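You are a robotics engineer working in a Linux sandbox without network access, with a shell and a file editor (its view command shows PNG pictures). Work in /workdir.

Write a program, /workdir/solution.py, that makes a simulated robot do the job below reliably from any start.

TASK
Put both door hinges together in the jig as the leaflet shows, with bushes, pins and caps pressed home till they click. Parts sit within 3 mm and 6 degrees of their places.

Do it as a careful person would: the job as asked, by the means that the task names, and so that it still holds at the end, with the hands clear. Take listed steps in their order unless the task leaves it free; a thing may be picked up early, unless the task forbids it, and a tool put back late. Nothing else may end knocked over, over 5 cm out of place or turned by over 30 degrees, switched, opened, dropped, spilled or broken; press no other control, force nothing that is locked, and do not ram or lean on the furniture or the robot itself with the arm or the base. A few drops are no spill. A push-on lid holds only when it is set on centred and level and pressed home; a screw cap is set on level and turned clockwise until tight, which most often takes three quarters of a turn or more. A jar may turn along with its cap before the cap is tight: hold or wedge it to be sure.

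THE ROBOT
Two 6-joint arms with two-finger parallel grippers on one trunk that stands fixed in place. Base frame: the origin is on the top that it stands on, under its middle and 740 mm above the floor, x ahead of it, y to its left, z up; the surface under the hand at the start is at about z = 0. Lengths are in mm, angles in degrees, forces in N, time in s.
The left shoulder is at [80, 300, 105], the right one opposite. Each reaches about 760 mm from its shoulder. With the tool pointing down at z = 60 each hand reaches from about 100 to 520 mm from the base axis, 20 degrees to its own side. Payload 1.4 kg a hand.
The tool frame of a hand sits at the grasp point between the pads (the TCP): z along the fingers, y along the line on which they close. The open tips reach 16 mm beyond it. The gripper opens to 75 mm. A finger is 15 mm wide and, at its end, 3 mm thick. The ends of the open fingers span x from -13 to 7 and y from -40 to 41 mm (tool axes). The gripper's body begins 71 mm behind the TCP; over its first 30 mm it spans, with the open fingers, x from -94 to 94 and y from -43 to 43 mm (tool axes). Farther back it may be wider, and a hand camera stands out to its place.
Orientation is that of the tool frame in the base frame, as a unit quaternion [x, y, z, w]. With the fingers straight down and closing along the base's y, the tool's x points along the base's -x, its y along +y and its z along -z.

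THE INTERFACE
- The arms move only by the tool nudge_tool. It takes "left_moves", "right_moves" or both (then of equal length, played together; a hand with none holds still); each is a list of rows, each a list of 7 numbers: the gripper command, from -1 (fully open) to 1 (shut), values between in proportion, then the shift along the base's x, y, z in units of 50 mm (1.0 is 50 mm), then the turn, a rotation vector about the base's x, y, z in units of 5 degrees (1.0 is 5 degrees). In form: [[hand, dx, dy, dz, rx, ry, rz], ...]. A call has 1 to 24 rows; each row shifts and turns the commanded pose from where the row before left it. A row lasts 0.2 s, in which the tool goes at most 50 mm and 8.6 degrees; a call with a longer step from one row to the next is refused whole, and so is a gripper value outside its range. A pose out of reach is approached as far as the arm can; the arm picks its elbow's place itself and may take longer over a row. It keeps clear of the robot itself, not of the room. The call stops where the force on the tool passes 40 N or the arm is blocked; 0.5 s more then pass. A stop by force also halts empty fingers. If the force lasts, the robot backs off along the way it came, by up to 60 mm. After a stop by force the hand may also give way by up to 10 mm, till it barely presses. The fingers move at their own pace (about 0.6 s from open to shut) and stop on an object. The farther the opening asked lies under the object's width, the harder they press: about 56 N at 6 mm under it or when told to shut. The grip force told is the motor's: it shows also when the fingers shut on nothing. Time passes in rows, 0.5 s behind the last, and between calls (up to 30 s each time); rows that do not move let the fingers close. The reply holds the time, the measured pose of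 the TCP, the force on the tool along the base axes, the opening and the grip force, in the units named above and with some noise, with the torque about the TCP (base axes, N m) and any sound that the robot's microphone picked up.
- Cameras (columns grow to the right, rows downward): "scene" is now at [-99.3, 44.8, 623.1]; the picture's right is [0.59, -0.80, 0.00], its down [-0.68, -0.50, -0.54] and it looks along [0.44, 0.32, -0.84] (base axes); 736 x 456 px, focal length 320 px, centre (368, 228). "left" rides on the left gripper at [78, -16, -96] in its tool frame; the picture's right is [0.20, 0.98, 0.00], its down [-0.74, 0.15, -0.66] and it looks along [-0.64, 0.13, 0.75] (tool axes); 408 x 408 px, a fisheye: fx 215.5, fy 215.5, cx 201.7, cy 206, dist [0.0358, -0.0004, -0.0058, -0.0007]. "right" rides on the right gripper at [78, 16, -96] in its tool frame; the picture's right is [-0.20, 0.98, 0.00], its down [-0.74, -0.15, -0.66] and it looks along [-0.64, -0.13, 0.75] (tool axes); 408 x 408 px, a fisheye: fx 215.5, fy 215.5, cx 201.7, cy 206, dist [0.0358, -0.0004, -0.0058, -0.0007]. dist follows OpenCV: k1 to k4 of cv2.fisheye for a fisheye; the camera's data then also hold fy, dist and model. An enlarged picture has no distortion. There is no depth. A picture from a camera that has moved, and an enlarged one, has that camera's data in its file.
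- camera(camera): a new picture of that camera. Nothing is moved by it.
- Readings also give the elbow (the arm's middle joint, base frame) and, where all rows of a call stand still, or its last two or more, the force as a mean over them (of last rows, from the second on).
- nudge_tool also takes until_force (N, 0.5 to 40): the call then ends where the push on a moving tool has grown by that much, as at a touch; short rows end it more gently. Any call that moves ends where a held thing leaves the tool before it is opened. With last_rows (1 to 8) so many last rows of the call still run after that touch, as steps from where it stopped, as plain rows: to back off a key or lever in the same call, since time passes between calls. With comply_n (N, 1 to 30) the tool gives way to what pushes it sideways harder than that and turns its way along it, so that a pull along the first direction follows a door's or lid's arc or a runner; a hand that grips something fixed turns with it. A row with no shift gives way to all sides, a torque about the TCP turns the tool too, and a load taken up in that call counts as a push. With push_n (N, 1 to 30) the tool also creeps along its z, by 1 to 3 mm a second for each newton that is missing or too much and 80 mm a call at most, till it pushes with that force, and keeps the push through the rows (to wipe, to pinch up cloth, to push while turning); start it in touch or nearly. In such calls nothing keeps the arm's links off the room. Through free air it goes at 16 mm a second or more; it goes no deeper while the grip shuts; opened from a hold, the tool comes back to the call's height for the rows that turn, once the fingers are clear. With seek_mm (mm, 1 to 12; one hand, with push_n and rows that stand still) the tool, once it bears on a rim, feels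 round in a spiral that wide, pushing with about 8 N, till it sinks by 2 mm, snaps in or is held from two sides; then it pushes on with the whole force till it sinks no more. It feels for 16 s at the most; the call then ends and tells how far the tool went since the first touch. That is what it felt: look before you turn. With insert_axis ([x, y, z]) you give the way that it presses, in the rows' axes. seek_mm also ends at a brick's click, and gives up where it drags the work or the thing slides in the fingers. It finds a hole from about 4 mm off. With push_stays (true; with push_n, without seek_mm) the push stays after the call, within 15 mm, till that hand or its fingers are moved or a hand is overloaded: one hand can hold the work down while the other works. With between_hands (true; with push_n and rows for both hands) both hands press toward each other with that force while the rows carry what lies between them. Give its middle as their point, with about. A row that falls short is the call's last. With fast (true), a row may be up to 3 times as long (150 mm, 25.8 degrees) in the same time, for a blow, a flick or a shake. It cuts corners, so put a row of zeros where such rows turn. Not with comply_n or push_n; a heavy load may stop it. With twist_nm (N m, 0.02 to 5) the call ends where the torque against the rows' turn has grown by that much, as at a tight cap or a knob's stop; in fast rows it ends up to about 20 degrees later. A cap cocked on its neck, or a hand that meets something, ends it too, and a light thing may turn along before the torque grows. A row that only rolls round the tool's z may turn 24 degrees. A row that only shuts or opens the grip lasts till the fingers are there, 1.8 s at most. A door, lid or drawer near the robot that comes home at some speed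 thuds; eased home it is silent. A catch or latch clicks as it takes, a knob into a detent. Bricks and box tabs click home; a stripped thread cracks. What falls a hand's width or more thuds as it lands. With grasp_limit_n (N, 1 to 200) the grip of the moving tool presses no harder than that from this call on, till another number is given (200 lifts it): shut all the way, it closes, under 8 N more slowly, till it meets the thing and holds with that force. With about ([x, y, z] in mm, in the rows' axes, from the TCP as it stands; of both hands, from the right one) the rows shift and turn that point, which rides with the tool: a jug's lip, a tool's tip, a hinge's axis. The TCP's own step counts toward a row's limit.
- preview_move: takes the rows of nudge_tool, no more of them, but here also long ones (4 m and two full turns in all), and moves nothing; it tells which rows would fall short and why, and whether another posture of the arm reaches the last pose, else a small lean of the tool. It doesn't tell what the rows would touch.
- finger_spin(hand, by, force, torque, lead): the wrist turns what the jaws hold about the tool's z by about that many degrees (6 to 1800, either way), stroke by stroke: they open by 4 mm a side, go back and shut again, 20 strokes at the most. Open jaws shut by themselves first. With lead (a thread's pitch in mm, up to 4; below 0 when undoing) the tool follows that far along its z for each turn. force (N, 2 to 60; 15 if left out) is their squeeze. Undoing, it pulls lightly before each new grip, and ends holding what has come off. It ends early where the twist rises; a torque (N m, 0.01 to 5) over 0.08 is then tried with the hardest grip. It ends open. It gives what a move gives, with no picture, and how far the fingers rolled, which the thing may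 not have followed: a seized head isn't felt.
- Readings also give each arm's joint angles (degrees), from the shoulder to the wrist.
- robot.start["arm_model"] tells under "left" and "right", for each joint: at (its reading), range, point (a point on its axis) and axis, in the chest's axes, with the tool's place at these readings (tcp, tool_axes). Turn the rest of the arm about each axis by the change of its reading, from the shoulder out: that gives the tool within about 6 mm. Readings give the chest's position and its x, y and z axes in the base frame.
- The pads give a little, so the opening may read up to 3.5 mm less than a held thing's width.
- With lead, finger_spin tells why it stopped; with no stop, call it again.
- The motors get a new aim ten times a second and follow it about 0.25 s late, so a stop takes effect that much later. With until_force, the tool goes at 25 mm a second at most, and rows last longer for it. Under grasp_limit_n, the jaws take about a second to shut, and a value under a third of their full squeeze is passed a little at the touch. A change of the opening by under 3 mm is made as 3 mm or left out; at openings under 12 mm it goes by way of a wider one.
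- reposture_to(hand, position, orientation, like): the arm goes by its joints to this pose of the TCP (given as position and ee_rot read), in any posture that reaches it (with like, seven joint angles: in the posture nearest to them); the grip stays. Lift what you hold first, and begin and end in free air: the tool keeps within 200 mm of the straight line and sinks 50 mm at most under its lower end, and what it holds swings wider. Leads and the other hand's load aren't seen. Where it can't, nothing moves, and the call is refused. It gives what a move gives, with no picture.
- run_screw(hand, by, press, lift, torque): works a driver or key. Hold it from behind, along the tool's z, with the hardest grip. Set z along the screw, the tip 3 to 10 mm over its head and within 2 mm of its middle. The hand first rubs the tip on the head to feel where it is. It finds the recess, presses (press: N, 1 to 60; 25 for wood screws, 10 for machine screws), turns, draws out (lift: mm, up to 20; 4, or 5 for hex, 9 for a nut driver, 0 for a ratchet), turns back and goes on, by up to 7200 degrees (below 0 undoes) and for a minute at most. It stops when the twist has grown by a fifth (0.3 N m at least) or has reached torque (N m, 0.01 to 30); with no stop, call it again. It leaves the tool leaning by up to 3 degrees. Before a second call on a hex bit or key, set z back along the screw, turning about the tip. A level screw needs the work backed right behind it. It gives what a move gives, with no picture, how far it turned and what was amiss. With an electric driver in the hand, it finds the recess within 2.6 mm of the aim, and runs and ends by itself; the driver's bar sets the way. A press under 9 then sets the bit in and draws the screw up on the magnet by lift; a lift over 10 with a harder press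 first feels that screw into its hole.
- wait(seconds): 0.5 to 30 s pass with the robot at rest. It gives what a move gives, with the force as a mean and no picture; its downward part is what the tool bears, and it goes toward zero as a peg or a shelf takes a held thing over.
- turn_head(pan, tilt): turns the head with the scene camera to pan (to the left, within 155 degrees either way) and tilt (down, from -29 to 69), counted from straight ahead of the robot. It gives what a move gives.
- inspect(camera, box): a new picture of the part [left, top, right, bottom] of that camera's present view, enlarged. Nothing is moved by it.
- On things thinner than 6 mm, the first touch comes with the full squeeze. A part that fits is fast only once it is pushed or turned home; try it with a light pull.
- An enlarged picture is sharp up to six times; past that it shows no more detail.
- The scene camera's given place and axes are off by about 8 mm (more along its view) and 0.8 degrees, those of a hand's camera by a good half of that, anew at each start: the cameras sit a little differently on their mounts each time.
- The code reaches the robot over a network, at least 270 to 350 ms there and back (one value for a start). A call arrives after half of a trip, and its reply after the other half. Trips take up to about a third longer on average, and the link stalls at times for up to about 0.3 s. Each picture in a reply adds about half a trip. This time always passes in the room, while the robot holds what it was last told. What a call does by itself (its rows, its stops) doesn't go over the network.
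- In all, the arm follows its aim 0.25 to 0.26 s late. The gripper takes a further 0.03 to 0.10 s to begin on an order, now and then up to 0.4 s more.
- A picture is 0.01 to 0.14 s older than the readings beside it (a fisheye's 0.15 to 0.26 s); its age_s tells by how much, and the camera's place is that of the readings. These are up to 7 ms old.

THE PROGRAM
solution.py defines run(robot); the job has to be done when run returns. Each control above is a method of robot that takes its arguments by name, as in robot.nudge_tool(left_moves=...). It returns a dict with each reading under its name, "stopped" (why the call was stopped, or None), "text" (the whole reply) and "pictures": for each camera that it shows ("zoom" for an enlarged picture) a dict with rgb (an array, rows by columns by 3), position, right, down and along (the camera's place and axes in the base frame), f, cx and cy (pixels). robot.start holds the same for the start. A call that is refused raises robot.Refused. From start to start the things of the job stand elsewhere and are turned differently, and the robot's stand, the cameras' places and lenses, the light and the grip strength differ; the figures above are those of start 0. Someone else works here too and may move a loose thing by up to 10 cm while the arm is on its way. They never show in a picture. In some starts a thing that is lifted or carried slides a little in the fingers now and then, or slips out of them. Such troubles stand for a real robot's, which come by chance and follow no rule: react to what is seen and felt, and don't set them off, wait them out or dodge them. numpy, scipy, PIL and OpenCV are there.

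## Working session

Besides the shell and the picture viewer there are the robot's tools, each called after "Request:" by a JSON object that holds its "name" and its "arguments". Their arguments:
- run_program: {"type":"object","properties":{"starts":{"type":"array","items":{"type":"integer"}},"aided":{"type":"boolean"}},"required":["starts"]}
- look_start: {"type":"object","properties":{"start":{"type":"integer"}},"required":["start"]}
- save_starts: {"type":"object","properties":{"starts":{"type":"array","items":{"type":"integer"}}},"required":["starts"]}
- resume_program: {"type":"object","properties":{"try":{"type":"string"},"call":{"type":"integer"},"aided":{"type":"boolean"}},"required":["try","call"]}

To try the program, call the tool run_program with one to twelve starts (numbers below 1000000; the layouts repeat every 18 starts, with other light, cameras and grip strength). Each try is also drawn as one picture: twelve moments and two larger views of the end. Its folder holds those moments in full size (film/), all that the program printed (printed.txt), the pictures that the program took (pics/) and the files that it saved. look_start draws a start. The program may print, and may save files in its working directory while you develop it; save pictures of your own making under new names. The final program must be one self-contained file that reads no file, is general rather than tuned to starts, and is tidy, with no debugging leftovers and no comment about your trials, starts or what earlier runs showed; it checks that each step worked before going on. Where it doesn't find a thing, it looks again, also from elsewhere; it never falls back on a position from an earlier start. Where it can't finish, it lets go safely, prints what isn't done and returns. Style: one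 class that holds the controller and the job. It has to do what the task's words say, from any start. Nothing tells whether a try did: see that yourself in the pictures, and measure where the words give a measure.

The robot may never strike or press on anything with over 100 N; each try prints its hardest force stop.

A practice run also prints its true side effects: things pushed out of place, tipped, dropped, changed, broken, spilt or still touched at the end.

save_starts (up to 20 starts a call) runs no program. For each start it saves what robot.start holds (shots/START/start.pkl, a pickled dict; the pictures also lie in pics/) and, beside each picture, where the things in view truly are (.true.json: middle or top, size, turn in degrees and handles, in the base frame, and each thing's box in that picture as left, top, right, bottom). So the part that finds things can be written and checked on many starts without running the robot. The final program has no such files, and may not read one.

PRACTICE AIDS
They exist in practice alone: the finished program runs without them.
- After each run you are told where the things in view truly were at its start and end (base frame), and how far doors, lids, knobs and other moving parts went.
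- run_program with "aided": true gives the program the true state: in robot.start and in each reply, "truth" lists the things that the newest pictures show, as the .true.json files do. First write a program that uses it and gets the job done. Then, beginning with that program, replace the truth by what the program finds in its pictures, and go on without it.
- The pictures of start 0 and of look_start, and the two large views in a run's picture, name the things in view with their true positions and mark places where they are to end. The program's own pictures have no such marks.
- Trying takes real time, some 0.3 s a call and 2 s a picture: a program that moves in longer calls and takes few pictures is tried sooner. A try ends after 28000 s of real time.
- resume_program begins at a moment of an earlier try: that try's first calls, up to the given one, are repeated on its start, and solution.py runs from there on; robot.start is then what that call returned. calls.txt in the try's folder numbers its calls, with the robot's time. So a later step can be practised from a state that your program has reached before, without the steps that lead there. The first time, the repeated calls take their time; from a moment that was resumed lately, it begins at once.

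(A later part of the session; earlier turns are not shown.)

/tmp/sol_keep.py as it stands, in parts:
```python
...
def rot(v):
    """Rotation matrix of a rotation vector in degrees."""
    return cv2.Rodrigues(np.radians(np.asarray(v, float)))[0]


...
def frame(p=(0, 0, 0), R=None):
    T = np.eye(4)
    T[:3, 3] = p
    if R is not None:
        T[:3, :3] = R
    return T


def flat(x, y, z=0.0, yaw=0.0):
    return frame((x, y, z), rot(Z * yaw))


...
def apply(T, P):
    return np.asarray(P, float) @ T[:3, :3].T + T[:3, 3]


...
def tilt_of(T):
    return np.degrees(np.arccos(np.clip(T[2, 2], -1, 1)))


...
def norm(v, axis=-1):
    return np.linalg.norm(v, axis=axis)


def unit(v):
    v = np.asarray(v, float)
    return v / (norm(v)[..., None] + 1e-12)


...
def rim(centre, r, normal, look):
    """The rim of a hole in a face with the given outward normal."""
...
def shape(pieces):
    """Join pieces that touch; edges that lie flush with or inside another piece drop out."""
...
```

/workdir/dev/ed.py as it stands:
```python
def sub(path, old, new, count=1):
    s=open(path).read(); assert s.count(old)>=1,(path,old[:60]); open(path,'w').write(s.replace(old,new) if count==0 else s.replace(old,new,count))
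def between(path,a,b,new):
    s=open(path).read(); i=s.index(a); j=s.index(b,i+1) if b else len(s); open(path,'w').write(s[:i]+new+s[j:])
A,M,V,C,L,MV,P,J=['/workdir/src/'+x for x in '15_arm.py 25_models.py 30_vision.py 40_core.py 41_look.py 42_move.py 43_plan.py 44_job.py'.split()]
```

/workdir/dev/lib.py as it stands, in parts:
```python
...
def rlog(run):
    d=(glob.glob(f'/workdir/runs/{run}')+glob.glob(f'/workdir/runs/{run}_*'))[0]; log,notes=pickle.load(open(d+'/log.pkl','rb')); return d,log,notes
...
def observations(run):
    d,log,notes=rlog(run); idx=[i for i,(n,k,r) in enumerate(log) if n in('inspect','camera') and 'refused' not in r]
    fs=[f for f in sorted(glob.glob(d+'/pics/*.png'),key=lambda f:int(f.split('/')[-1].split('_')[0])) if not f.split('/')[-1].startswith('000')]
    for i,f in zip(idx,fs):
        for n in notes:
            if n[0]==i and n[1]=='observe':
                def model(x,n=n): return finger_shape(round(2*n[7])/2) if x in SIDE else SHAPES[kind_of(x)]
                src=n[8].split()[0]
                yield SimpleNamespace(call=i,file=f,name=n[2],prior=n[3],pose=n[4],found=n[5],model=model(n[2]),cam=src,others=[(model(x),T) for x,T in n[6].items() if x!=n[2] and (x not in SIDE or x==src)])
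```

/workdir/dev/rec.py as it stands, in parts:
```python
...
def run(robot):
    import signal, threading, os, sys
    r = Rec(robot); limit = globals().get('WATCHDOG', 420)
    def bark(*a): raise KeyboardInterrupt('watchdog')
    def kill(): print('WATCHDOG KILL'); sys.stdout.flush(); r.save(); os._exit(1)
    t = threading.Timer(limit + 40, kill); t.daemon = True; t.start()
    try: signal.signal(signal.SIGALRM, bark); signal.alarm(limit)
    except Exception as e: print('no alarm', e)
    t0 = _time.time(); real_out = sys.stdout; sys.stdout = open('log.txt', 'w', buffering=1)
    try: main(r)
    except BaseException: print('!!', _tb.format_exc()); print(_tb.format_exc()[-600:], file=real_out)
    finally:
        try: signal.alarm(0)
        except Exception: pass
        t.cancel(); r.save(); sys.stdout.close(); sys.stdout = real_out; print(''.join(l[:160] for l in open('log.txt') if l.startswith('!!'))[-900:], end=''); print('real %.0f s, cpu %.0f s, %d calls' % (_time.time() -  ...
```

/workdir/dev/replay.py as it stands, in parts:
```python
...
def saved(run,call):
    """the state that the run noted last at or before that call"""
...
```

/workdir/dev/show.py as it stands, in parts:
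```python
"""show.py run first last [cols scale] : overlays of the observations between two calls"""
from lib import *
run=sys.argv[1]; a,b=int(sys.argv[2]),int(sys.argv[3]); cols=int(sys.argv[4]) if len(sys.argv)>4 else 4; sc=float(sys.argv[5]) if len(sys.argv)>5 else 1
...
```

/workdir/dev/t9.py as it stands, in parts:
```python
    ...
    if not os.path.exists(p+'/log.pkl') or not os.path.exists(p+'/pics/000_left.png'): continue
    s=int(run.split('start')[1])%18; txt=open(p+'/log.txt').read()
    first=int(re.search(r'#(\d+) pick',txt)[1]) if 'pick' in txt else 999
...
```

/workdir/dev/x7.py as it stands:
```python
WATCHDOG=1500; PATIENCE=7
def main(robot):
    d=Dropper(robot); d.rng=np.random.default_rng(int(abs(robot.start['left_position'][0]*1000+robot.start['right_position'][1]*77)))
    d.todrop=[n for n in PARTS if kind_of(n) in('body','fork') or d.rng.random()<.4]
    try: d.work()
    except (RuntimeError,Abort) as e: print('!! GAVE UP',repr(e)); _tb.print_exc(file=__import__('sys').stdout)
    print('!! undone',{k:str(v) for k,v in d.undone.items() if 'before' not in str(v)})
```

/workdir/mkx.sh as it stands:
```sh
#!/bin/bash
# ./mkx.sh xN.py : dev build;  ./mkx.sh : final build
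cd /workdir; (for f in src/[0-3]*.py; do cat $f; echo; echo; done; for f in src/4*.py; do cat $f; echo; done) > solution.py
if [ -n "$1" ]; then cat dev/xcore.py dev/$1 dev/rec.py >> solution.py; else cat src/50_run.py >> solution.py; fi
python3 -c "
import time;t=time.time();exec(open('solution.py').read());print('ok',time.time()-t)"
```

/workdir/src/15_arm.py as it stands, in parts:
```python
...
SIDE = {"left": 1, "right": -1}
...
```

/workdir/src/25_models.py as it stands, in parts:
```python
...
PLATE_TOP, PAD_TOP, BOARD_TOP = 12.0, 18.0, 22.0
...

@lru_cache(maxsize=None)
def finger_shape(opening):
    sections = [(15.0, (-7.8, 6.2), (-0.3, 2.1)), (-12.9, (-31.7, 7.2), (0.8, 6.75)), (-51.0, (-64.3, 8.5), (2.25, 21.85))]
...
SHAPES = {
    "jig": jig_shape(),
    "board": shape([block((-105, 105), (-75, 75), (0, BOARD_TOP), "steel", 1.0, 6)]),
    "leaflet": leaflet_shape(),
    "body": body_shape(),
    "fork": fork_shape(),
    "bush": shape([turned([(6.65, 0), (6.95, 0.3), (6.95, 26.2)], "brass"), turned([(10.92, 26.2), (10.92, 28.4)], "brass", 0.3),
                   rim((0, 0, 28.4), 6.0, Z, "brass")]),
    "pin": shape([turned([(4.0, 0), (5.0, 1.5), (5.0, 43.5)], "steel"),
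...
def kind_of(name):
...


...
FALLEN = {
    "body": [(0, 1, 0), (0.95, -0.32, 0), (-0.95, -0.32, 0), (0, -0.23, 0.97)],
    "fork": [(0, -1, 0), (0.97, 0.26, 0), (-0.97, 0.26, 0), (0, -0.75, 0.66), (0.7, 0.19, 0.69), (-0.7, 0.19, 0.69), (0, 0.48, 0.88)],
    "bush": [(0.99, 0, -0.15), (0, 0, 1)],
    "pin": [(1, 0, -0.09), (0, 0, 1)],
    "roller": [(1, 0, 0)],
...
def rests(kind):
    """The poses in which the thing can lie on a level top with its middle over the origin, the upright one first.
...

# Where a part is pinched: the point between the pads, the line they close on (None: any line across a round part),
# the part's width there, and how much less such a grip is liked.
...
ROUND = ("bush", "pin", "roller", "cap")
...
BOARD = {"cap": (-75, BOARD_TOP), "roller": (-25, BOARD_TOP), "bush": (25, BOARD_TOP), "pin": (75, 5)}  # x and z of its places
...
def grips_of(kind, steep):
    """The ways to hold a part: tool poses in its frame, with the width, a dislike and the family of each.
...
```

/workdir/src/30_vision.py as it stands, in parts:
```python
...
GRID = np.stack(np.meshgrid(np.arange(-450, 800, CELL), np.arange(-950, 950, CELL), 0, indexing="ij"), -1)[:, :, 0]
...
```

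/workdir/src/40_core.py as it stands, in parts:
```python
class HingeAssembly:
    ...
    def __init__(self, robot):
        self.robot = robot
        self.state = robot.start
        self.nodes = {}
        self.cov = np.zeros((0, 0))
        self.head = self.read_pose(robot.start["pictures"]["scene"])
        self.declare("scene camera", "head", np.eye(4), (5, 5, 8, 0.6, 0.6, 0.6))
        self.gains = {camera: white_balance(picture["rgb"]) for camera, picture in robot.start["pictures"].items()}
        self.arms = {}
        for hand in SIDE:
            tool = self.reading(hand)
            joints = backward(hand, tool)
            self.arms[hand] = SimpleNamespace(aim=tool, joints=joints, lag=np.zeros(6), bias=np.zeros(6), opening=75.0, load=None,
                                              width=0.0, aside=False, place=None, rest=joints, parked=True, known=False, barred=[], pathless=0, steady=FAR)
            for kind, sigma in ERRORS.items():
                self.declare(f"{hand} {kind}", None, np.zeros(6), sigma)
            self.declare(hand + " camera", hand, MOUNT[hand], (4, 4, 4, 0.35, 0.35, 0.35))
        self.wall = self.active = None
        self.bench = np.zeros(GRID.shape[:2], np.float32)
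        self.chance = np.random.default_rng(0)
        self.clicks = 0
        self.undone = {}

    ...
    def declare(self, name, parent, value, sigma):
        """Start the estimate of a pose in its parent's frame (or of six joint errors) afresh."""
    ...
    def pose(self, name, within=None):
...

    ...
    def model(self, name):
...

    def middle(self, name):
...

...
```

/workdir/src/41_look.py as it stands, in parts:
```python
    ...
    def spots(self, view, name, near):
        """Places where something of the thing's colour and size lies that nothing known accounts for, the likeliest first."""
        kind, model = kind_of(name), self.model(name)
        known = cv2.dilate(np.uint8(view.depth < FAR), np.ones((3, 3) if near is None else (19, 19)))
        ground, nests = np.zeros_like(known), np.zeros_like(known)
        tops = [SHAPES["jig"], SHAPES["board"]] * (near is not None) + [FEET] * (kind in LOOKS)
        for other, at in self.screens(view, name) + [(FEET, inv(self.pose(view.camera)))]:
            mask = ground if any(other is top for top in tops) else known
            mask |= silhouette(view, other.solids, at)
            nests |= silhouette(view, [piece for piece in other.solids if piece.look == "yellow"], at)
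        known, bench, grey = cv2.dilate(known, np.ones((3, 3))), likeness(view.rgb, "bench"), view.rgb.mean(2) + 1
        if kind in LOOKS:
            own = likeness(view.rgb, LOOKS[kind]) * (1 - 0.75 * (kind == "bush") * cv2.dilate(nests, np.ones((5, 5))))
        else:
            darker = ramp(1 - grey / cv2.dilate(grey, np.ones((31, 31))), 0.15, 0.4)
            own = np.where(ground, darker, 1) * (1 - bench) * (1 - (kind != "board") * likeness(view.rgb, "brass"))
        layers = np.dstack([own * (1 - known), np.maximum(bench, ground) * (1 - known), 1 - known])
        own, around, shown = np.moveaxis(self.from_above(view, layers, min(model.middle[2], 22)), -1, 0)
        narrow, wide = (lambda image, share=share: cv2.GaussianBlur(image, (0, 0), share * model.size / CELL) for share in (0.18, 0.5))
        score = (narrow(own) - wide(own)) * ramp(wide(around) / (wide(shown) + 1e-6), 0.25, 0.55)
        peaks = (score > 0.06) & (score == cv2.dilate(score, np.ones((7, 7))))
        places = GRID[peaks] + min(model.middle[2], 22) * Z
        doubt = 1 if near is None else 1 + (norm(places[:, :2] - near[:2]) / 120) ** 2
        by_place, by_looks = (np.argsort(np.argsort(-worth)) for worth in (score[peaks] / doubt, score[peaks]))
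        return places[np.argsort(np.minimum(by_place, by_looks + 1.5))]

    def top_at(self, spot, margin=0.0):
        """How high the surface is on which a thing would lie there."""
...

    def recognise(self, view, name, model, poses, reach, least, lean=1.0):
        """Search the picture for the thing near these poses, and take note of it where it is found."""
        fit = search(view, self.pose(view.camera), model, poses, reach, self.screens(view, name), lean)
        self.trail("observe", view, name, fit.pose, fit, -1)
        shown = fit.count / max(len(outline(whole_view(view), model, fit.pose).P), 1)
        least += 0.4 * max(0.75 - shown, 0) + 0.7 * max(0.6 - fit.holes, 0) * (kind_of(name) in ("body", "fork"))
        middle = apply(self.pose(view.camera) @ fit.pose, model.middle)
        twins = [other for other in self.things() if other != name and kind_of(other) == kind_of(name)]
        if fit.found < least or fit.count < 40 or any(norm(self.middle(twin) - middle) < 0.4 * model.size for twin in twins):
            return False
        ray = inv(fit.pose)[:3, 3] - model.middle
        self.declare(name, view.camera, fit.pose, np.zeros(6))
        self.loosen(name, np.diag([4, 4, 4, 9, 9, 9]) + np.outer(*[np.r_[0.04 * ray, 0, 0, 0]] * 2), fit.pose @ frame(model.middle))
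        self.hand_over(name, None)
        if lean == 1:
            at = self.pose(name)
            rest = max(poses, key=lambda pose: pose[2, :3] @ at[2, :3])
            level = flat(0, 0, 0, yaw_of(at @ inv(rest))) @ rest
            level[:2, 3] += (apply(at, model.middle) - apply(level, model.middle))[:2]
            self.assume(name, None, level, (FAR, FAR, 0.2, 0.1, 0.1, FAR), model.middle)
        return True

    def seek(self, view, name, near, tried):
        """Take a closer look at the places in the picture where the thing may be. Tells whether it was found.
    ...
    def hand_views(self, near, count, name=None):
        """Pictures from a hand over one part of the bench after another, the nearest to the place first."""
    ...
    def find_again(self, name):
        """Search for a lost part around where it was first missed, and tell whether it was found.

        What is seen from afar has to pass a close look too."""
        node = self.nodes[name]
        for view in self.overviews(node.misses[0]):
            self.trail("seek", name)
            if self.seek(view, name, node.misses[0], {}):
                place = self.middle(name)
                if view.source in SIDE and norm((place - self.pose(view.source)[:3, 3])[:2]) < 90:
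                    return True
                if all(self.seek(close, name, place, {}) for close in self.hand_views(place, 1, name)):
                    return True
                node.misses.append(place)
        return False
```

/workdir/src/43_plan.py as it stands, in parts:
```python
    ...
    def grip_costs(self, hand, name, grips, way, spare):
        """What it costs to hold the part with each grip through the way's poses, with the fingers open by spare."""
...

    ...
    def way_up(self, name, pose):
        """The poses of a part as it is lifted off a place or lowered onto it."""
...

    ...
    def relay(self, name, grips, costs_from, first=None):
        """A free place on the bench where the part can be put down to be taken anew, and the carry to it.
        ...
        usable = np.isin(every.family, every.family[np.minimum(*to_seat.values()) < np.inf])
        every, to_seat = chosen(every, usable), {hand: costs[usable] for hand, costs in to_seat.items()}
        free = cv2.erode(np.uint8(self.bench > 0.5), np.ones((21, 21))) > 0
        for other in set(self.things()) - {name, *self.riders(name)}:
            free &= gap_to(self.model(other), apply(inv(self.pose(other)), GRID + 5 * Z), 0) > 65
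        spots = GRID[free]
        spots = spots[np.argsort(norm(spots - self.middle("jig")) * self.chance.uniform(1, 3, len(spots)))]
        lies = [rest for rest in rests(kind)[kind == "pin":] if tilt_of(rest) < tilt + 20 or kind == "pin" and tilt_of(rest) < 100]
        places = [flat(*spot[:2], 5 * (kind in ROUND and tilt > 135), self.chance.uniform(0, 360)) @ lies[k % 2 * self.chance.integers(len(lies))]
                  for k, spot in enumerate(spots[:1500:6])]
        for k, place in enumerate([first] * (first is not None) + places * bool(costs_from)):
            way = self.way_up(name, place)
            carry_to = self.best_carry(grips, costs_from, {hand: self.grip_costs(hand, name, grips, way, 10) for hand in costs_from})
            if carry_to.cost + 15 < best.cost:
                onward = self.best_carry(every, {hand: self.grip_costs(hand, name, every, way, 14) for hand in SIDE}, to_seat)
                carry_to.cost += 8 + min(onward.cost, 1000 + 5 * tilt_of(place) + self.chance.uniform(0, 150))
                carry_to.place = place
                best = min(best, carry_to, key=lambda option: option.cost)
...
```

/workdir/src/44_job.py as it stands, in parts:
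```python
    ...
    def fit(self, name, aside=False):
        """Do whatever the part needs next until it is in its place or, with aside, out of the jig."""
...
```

View /workdir/view/a.png

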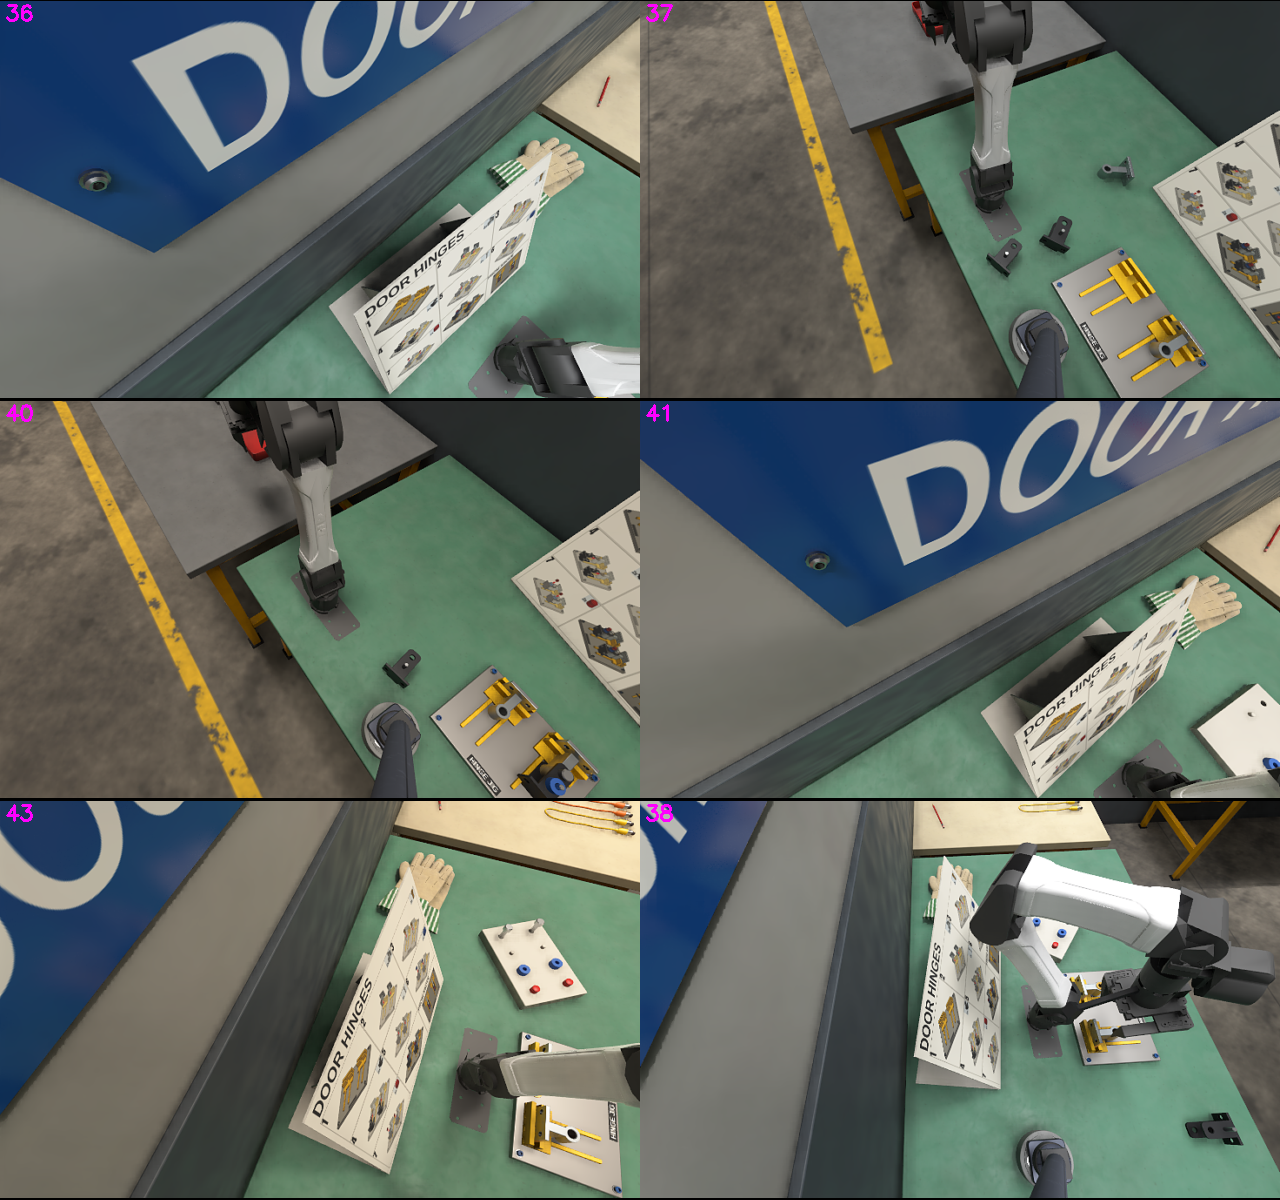

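```bash
cd /workdir; cat > dev/seeks.py <<'EOF'
"""seeks.py RUN first count [cols height]: the overview pictures of a search"""
from lib import *
import re
run=sys.argv[1]; a=int(sys.argv[2]); n=int(sys.argv[3]); cols=int(sys.argv[4]); H=int(sys.argv[5])
d,log,notes=rlog(run); idx=[i for i,(nm,k,r) in enumerate(log) if nm in('inspect','camera') and 'refused' not in r]
fs=[f for f in sorted(glob.glob(d+'/pics/*.png'),key=lambda f:int(f.split('/')[-1].split('_')[0])) if not f.split('/')[-1].startswith('000')]; F=dict(zip(idx,fs))
calls=[int(m[1]) for m in re.finditer(r'#(\d+) seek',open(d+'/log.txt').read()) if int(m[1])>=a][:n]; ims=[]
for c in calls:
    im=cv2.imread(F[c]); im=cv2.resize(im,None,fx=H/im.shape[0],fy=H/im.shape[0],interpolation=cv2.INTER_AREA); cv2.putText(im,str(c),(3,14),0,.5,(255,0,255)); ims.append(im)
rows=[np.hstack(ims[i:i+cols]) for i in range(0,len(ims),cols)]; W=max(r.shape[1] for r in rows)
cv2.imwrite('/workdir/view/'+(sys.argv[6] if len(sys.argv)>6 else 'a')+'.png',np.vstack([np.pad(r,((0,0),(0,W-r.shape[1]),(0,0))) for r in rows]))
EOF
python3 dev/seeks.py 037_start37 340 2 2 400 p1; python3 dev/seeks.py 037_start40 174 2 2 400 p2; python3 dev/seeks.py 037_start40 557 2 2 400 p3; python3 dev/seeks.py 037_start41 592 2 2 400 p4; python3 -c "
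import cv2,numpy as np
cv2.imwrite('view/a.png',np.vstack([cv2.imread('view/p%d.png'%i) for i in(1,2,3,4)]))"
```

```text
(no output)
```

View /workdir/view/a.png

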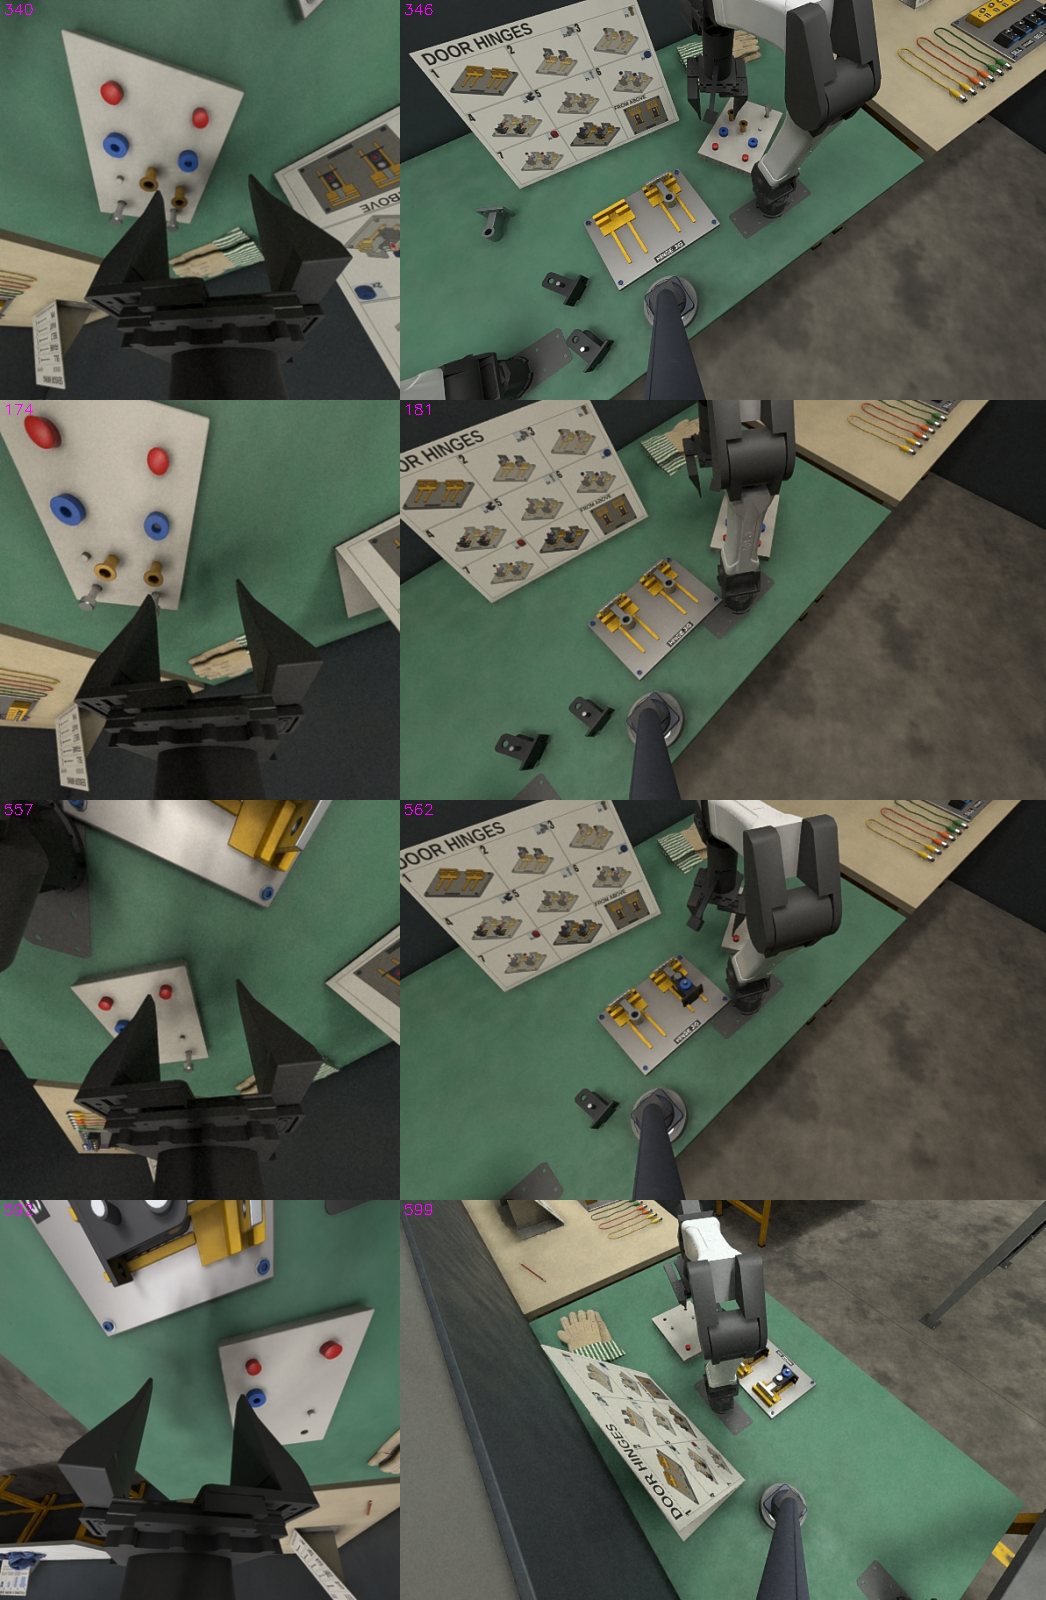

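```bash
cd /workdir; for f in runs/0[12]*/log.txt runs/03*/log.txt; do r=$(basename $(dirname $f)); awk -v r=$r '/gripped/{g++} /DROPPED/{d=1;next} /slipped out/{if(!d) printf "%s slip %s%s@grip%d; ",r,$3,$4,g; d=0} /isn.t where it was/{if(!w[$3$4]++ && !lost[$3$4]) printf "%s moved? %s%s@grip%d; ",r,$3,$4,g} /slipped out|can.t be taken/{lost[$3$4]=1}' $f; done | fold -w 200; echo; ls -d runs/0[12]*/log.txt runs/03*/log.txt | wc -l; awk '/^#340 seek/,/^#346/' runs/037_start37/log.txt | cut -c1-110
```

```text
020_start0 slip fork1@grip6; 021_start0 slip fork1@grip6; 021_start1 slip body0@grip1; 022_start2 moved? bush0@grip2; 022_start2 moved? UP!!@grip2; 022_start4 moved? bush1@grip3; 022_start4 moved? UP!
!@grip3; 022_start5 slip body0@grip1; 023_start2 moved? fork1@grip6; 023_start6 slip fork1@grip6; 027_start29 moved? body0@grip0; 027_start29 moved? cap0@grip11; 027_start31 moved? body0@grip1; 029_st
art21 moved? body0@grip0; 029_start24 moved? roller0@grip8; 029_start29 moved? fork1@grip5; 029_start31 moved? body1@grip1; 029_start31 slip fork0@grip6; 031_start28 moved? body1@grip1; 031_start32 mo
ved? body1@grip1; 031_start35 moved? fork1@grip5; 032_start31 moved? body0@grip0; 032_start31 slip body1@grip2; 033_start48 moved? bush0@grip3; 034_start48 moved? thejob:@grip2; 037_start36 slip body0
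@grip2; 037_start37 moved? body0@grip0; 
58
#340 seek bush 1
   #341 see bush 1    found 0.37 n 128 holes 0.33 surprise -1.0 [ 259.05 -366.9    22.03]
   #342 see bush 1    found 0.13 n 109 holes 0.33 surprise -1.0 [ 259.95 -275.47   29.26]
   #343 see bush 1    found 0.20 n 122 holes 0.22 surprise -1.0 [ 468.27 -477.41   17.04]
   #344 see bush 1    found 0.00 n   0 holes 0.00 surprise -1.0 [ 150. -680.    0.]
#346 seek bush 1
```

```bash
cd /workdir; cat > /tmp/e5.py <<'EOF'
exec(open('dev/ed.py').read())
sub(L,'''        places = GRID[peaks] + min(model.middle[2], 22) * Z
''','''        places, eye = GRID[peaks] + min(model.middle[2], 22) * Z, self.pose(view.camera)[:3, 3]
        for place in places[:len(places) * (near is not None)]:
            raised = {top: place + (eye - place) * top / (eye[2] - place[2]) for top in (BOARD_TOP, PLATE_TOP)}
            place[:] = next((spot for top, spot in raised.items() if self.top_at(spot) == top), place)
''')
sub(L,'''    def recognise(self, view, name, model, poses, reach, least, lean=1.0):
        """Search the picture for the thing near these poses, and take note of it where it is found."""''','''    def recognise(self, view, name, model, poses, reach, least, lean=1.0):
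        """Search the picture for the thing near these poses, and take note of it where it is found.

        Straight edges are everywhere, so a leaf has to show its holes too, unless it has just been sighted there."""''')
between(L,'''        least += 0.4 * max(0.75''','''        twins =''','''        middle = apply(self.pose(view.camera) @ fit.pose, model.middle)
        expected = self.sighting is not None and norm(middle - self.sighting) < 30
        least += 0.4 * max(0.75 - shown, 0) + 0.7 * max(0.6 - fit.holes, 0) * (kind_of(name) in ("body", "fork") and not expected)
''')
between(L,'''            if self.seek(view, name, node.misses[0], {}):''',None,'''            self.sighting = None
            if self.seek(view, name, node.misses[0], {}):
                self.sighting = self.middle(name)
                if view.source in SIDE and norm((self.sighting - self.pose(view.source)[:3, 3])[:2]) < 90:
                    return True
                if all(self.seek(close, name, self.sighting, {}) for close in self.hand_views(self.sighting, 1, name)):
                    return True
                node.misses.append(self.sighting)
        return False
''')
sub(C,"self.wall = self.active = None","self.wall = self.active = self.sighting = None")
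EOF
python3 /tmp/e5.py; cd dev; cat > t11.py <<'EOF'
from replay import *
for run,call in(('037_start38',155),('037_start43',193)):
    c=saved(run,call); n='bush 0'; P=c.pose(n); print(run,P[:3,3],'tilt',tilt_of(P),c.top_at(c.middle(n)))
    grips=grips_of('bush',True); here={h:c.grip_costs(h,n,grips,c.way_up(n,P),14) for h in SIDE}
    for h in SIDE:
        ok=np.isfinite(here[h]); T=P@grips.pose[ok]; lean=np.degrees(np.arccos(-T[:,2,2]))
        print(h,ok.sum(),sorted({(int(round(l)),float(w)) for l,w in zip(lean,grips.width[ok])}))
    for rest in rests('bush'):
        for z in(0,5,10):
            best=[]
            for yaw in range(0,360,45):
                place=flat(330,200,z,yaw)@rest
                cst=c.grip_costs('left',n,grips,c.way_up(n,place),10); fam=set(grips.family[np.isfinite(cst)])&set(grips.family[np.isfinite(here['left'])]); best.append(len(fam))
            print(' tilt',round(tilt_of(rest)),z,best)
EOF
python3 t11.py
```

```text
037_start38 [264.96 494.09  28.4 ] tilt 179.99808579721568 0.0
left 106 [(0, 14.0), (10, 14.0), (20, 14.0), (30, 14.0), (40, 14.0), (50, 14.0)]
right 0 []
 tilt 0 0 [0, 0, 0, 0, 0, 0, 0, 0]
 tilt 0 5 [0, 0, 0, 0, 0, 0, 0, 0]
 tilt 0 10 [0, 0, 0, 0, 0, 0, 0, 0]
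 tilt 81 0 [0, 0, 0, 0, 0, 0, 0, 0]
 tilt 81 5 [0, 0, 0, 0, 0, 0, 0, 0]
 tilt 81 10 [0, 0, 0, 0, 0, 0, 0, 0]
 tilt 180 0 [20, 20, 20, 20, 20, 20, 20, 20]
 tilt 180 5 [20, 20, 20, 20, 20, 20, 20, 20]
 tilt 180 10 [20, 20, 20, 20, 20, 20, 20, 20]
037_start43 [183.71 305.69  39.74] tilt 175.37251883046918 12.0
left 17 [(5, 14.0), (9, 14.0), (11, 14.0), (13, 14.0), (18, 14.0), (22, 14.0)]
right 0 []
 tilt 0 0 [0, 0, 0, 0, 0, 0, 0, 0]
 tilt 0 5 [0, 0, 0, 0, 0, 0, 0, 0]
 tilt 0 10 [0, 0, 0, 0, 0, 0, 0, 0]
 tilt 81 0 [0, 0, 0, 0, 0, 0, 0, 0]
 tilt 81 5 [0, 0, 0, 0, 0, 0, 0, 0]
 tilt 81 10 [0, 0, 0, 0, 0, 0, 0, 0]
 tilt 180 0 [7, 7, 7, 7, 7, 7, 7, 7]
 tilt 180 5 [7, 7, 7, 7, 7, 7, 7, 7]
 tilt 180 10 [7, 7, 7, 7, 7, 7, 7, 7]
```

```bash
cd /workdir; awk '/^#181 seek/,/^#230/' runs/037_start43/log.txt | cut -c1-120 | head -40; python3 dev/show.py 037_start43 190 216 6 0.45
```

```text
#181 seek bush 0
   #182 see bush 0    found 0.48 n 169 holes 0.33 surprise -1.0 [182.6  306.9   42.99]
   #183 see bush 0    found 0.58 n  73 holes 0.33 surprise -1.0 [207.91 209.39  23.5 ]
   #184 see bush 0    found 0.84 n  29 holes 0.33 surprise -1.0 [209.56 271.71  16.54]
   #185 see bush 0    found 0.09 n  50 holes 0.37 surprise -1.0 [ 82.19 415.41   6.97]
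   #186 see bush 0    found 0.22 n 134 holes 0.33 surprise -1.0 [279.32 252.97  24.05]
#188 seek bush 0
   #189 see bush 0    found 0.59 n 114 holes 0.40 surprise -1.0 [191.22 314.03  17.62]
   #193 see bush 0    found 0.57 n 152 holes 0.33 surprise -1.0 [183.71 305.69  39.74]
#193 pick bush 0 left 1972.3528591849317 14 [-122.05  122.05   10.68]
#194 !! bush 0 the left arm would meet the robot
#195 pick bush 0 left 1972.76743535345 14 [116.4  116.4  -20.53]
   #198 see bush 0    found 0.45 n 166 holes 0.33 surprise  4.6 [ 3.76  2.92 -4.12 -1.21 -4.07  1.87]
#198 !! bush 0 no room to take the bush 0 that way
#199 pick bush 0 right 1963.0163481328952 14 [ 97.52  97.52 -45.48]
   #203 see right     found 0.76 n 186 holes 0.33 surprise 20.8 [-1.78 -1.66  2.37  0.9   1.21  0.61]
#203 pick bush 0 right 1966.3716427856177 14 [ 97.52  97.52 -45.48]
   #206 see bush 0    found 0.34 n  41 holes 0.33 surprise  6.0 [ 21.87 -12.04  24.07   4.37  -0.6   -2.72]
   #206 see bush 0    found 0.40 n  33 holes 0.33 surprise  4.7 [ 17.26 -17.11  20.37   3.25   6.19   5.  ]
#206 !! bush 0 the bush 0 isn't where it was
#209 seek bush 0
   #210 see bush 0    found 0.21 n 137 holes 0.33 surprise -1.0 [151.84 244.12  45.4 ]
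   #211 see bush 0    found 0.24 n 131 holes 0.33 surprise -1.0 [252.71 393.04  26.59]
   #212 see bush 0    found 0.47 n  82 holes 0.33 surprise -1.0 [180.05 349.54  17.88]
   #213 see bush 0    found 0.31 n 135 holes 0.33 surprise -1.0 [154.71 509.89  49.83]
   #214 see bush 0    found 0.11 n 105 holes 0.33 surprise -1.0 [273.02 266.49  21.03]
#216 seek bush 0
   #217 see bush 0    found 0.36 n 108 holes 0.33 surprise -1.0 [173.36 192.08  29.93]
   #218 see bush 0    found 0.28 n 158 holes 0.33 surprise -1.0 [374.89 947.56   9.64]
   #219 see bush 0    found 0.34 n 143 holes 0.33 surprise -1.0 [-73.41 676.8   31.75]
   #220 see bush 0    found 0.24 n 143 holes 0.31 surprise -1.0 [ 68.14 934.25  16.86]
   #221 see bush 0    found 0.27 n 159 holes 0.33 surprise -1.0 [ 324.24 -358.53    3.59]
#223 seek bush 0
   #224 see bush 0    found 0.28 n 149 holes 0.42 surprise -1.0 [164.76 183.28  28.22]
   #225 see bush 0    found 0.22 n 162 holes 0.33 surprise -1.0 [238.07 204.64  36.5 ]
   #226 see bush 0    found 0.32 n 121 holes 0.28 surprise -1.0 [162.87 387.84  25.09]
   #227 see bush 0    found 0.25 n 159 holes 0.33 surprise -1.0 [ 326.64 -368.56    1.13]
   #228 see bush 0    found 0.34 n 146 holes 0.31 surprise -1.0 [  24.85 -359.84   15.92]
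#230 seek bush 0
12
```

View /workdir/view/a.png

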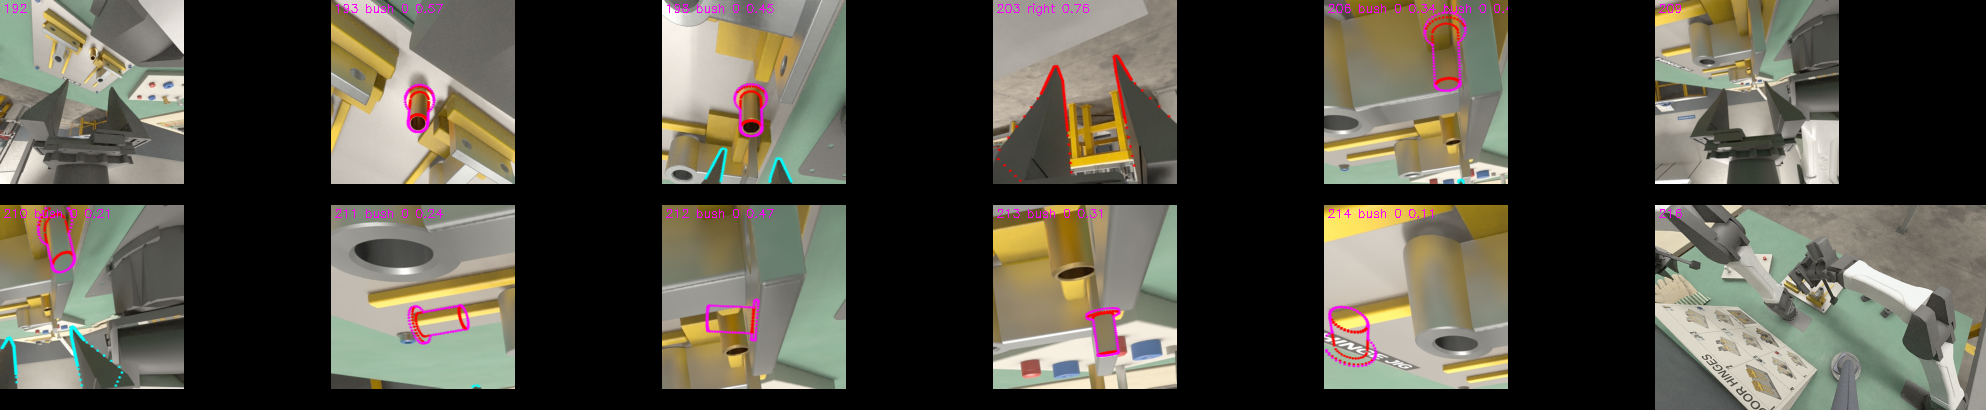

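```bash
cd /workdir; cat > /tmp/e6.py <<'EOF'
exec(open('dev/ed.py').read())
between(M,'''@lru_cache(maxsize=None)
def rests(kind):''','''# Where a part is pinched''','''def resting(kind, down):
    """The pose in which the thing touches a level top with that side of it down and its middle over the origin."""
    points, down = np.vstack([piece.points for piece in SHAPES[kind].solids]), unit(np.array(down, float))
    middle = SHAPES[kind].dots.mean(0) * (0, kind not in ROUND, 1)
    R = rot(unit(np.cross(down, -Z) + 1e-6 * Y) * np.degrees(np.arccos(-down[2])))
    return frame(((points - middle) @ down).max() * Z - R @ middle, R)


@lru_cache(maxsize=None)
def rests(kind):
    """The poses in which the thing can lie, the upright one first. A pin stands upright only in a hole of the board."""
    upright = frame((BOARD["pin"][1] - BOARD_TOP) * Z) if kind == "pin" else resting(kind, -Z)
    return [upright] + [resting(kind, down) for down in FALLEN.get(kind, [])]


''')
sub(P,'''        places = [flat(*spot[:2], 5 * (kind in ROUND and tilt > 135), self.chance.uniform(0, 360)) @ lies[k % 2 * self.chance.integers(len(lies))]
''','''        if kind in ROUND and tilt > 135:  # the hand can't lay it flat from there, so it is let go leaning and falls on its side
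            lies = [resting(kind, (0.9, 0, 0.42)), rests(kind)[-1]]
        places = [flat(*spot[:2], 0, self.chance.uniform(0, 360)) @ lies[k % 2 * self.chance.integers(len(lies))]
''')
sub(M,"rim((0, 0, 28.4), 6.0, Z, \"brass\")]),","rim((0, 0, 28.4), 6.0, Z, \"brass\"), rim((0, 0, 0), 5.6, -Z, \"brass\")]),")
EOF
python3 /tmp/e6.py; cd dev; cat > t11.py <<'EOF'
from replay import *
for k in SHAPES:
    print(k,[(round(tilt_of(r)),r[:3,3].round(1).tolist()) for r in rests(k)][:2])
for run,call in(('037_start38',155),):
    c=saved(run,call); n='bush 0'
    for kind in('bush','cap'):
        n=kind+' 0'; c.declare(n,None,flat(265,200,0,0)@rests(kind)[-1],np.ones(6)); P=c.pose(n)
        grips=grips_of(kind,True); here={h:c.grip_costs(h,n,grips,c.way_up(n,P),14) for h in SIDE}
        t=time.time(); r=c.relay(n,grips,here); print(kind,r.cost,r.hand,r.place[:3,3],tilt_of(r.place),time.time()-t); c.nodes[n].lost=True
EOF
python3 t11.py; cd ..; python3 dev/show.py 037_start43 193 198 2 1.2 raw
```

```text
jig [(0, [-0.0, -27.0, 0.0])]
board [(0, [-0.0, 0.0, 0.0])]
leaflet [(0, [-0.0, 31.4, 0.0])]
body [(0, [-0.0, -20.5, 0.0]), (90, [0.0, -19.0, 52.0])]
fork [(0, [-0.0, 24.7, 0.0]), (90, [-0.0, 27.8, 50.0])]
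bush [(0, [-0.0, 0.0, 0.0]), (81, [-16.2, 0.0, 6.9])]
pin [(0, [-0.0, -0.0, -17.0]), (85, [-28.3, 0.0, 4.9])]
roller [(0, [-0.0, 0.0, 0.0]), (90, [-6.7, 0.0, 11.9])]
cap [(0, [-0.0, 0.0, 0.0]), (90, [-5.6, 0.0, 8.0])]
bush 1640.7614275328413 right [ 209.79 -149.2    21.93] 115.01689347794617 6.399511814117432
2Traceback (most recent call last):
  File "/workdir/dev/t11.py", line 9, in <module>
    t=time.time(); r=c.relay(n,grips,here); print(kind,r.cost,r.hand,r.place[:3,3],tilt_of(r.place),time.time()-t); c.nodes[n].lost=True
                                                              ^^^^^^
AttributeError: 'types.SimpleNamespace' object has no attribute 'hand'
```

View /workdir/view/a.png

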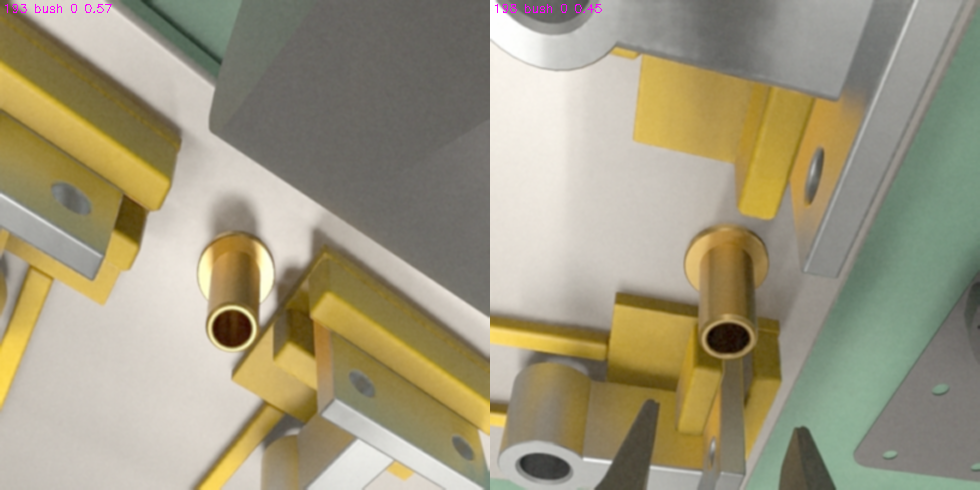

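```bash
cd /workdir; sed -i 's/rim((0, 0, 0), 5.6, -Z, "brass")/rim((0, 0, 0), 5.3, -Z, "brass")/' src/25_models.py; cd dev; sed -i 's/flat(265,200,0,0)/flat(330,-100,0,0)/' t11.py; python3 t11.py | tail -2; cd ..; sed -i 's/d.rng.random()<.4/d.rng.random()<.3/; s/WATCHDOG=1500/WATCHDOG=1400/' dev/x7.py; sed -i "s/print(_tb.format_exc()\[-600:\], file=real_out)/print(_tb.format_exc()[-150:], file=real_out)/" dev/rec.py; ./mkx.sh x7.py
```

```text
bush 1638.5535370842224 left [ 209.79 -149.2    21.93] 115.01689347794617 7.371446371078491
cap 1649.3096620012238 right [ 241.59 -145.15   12.25] 115.01689347794617 6.578521966934204
ok 0.7658681869506836
```

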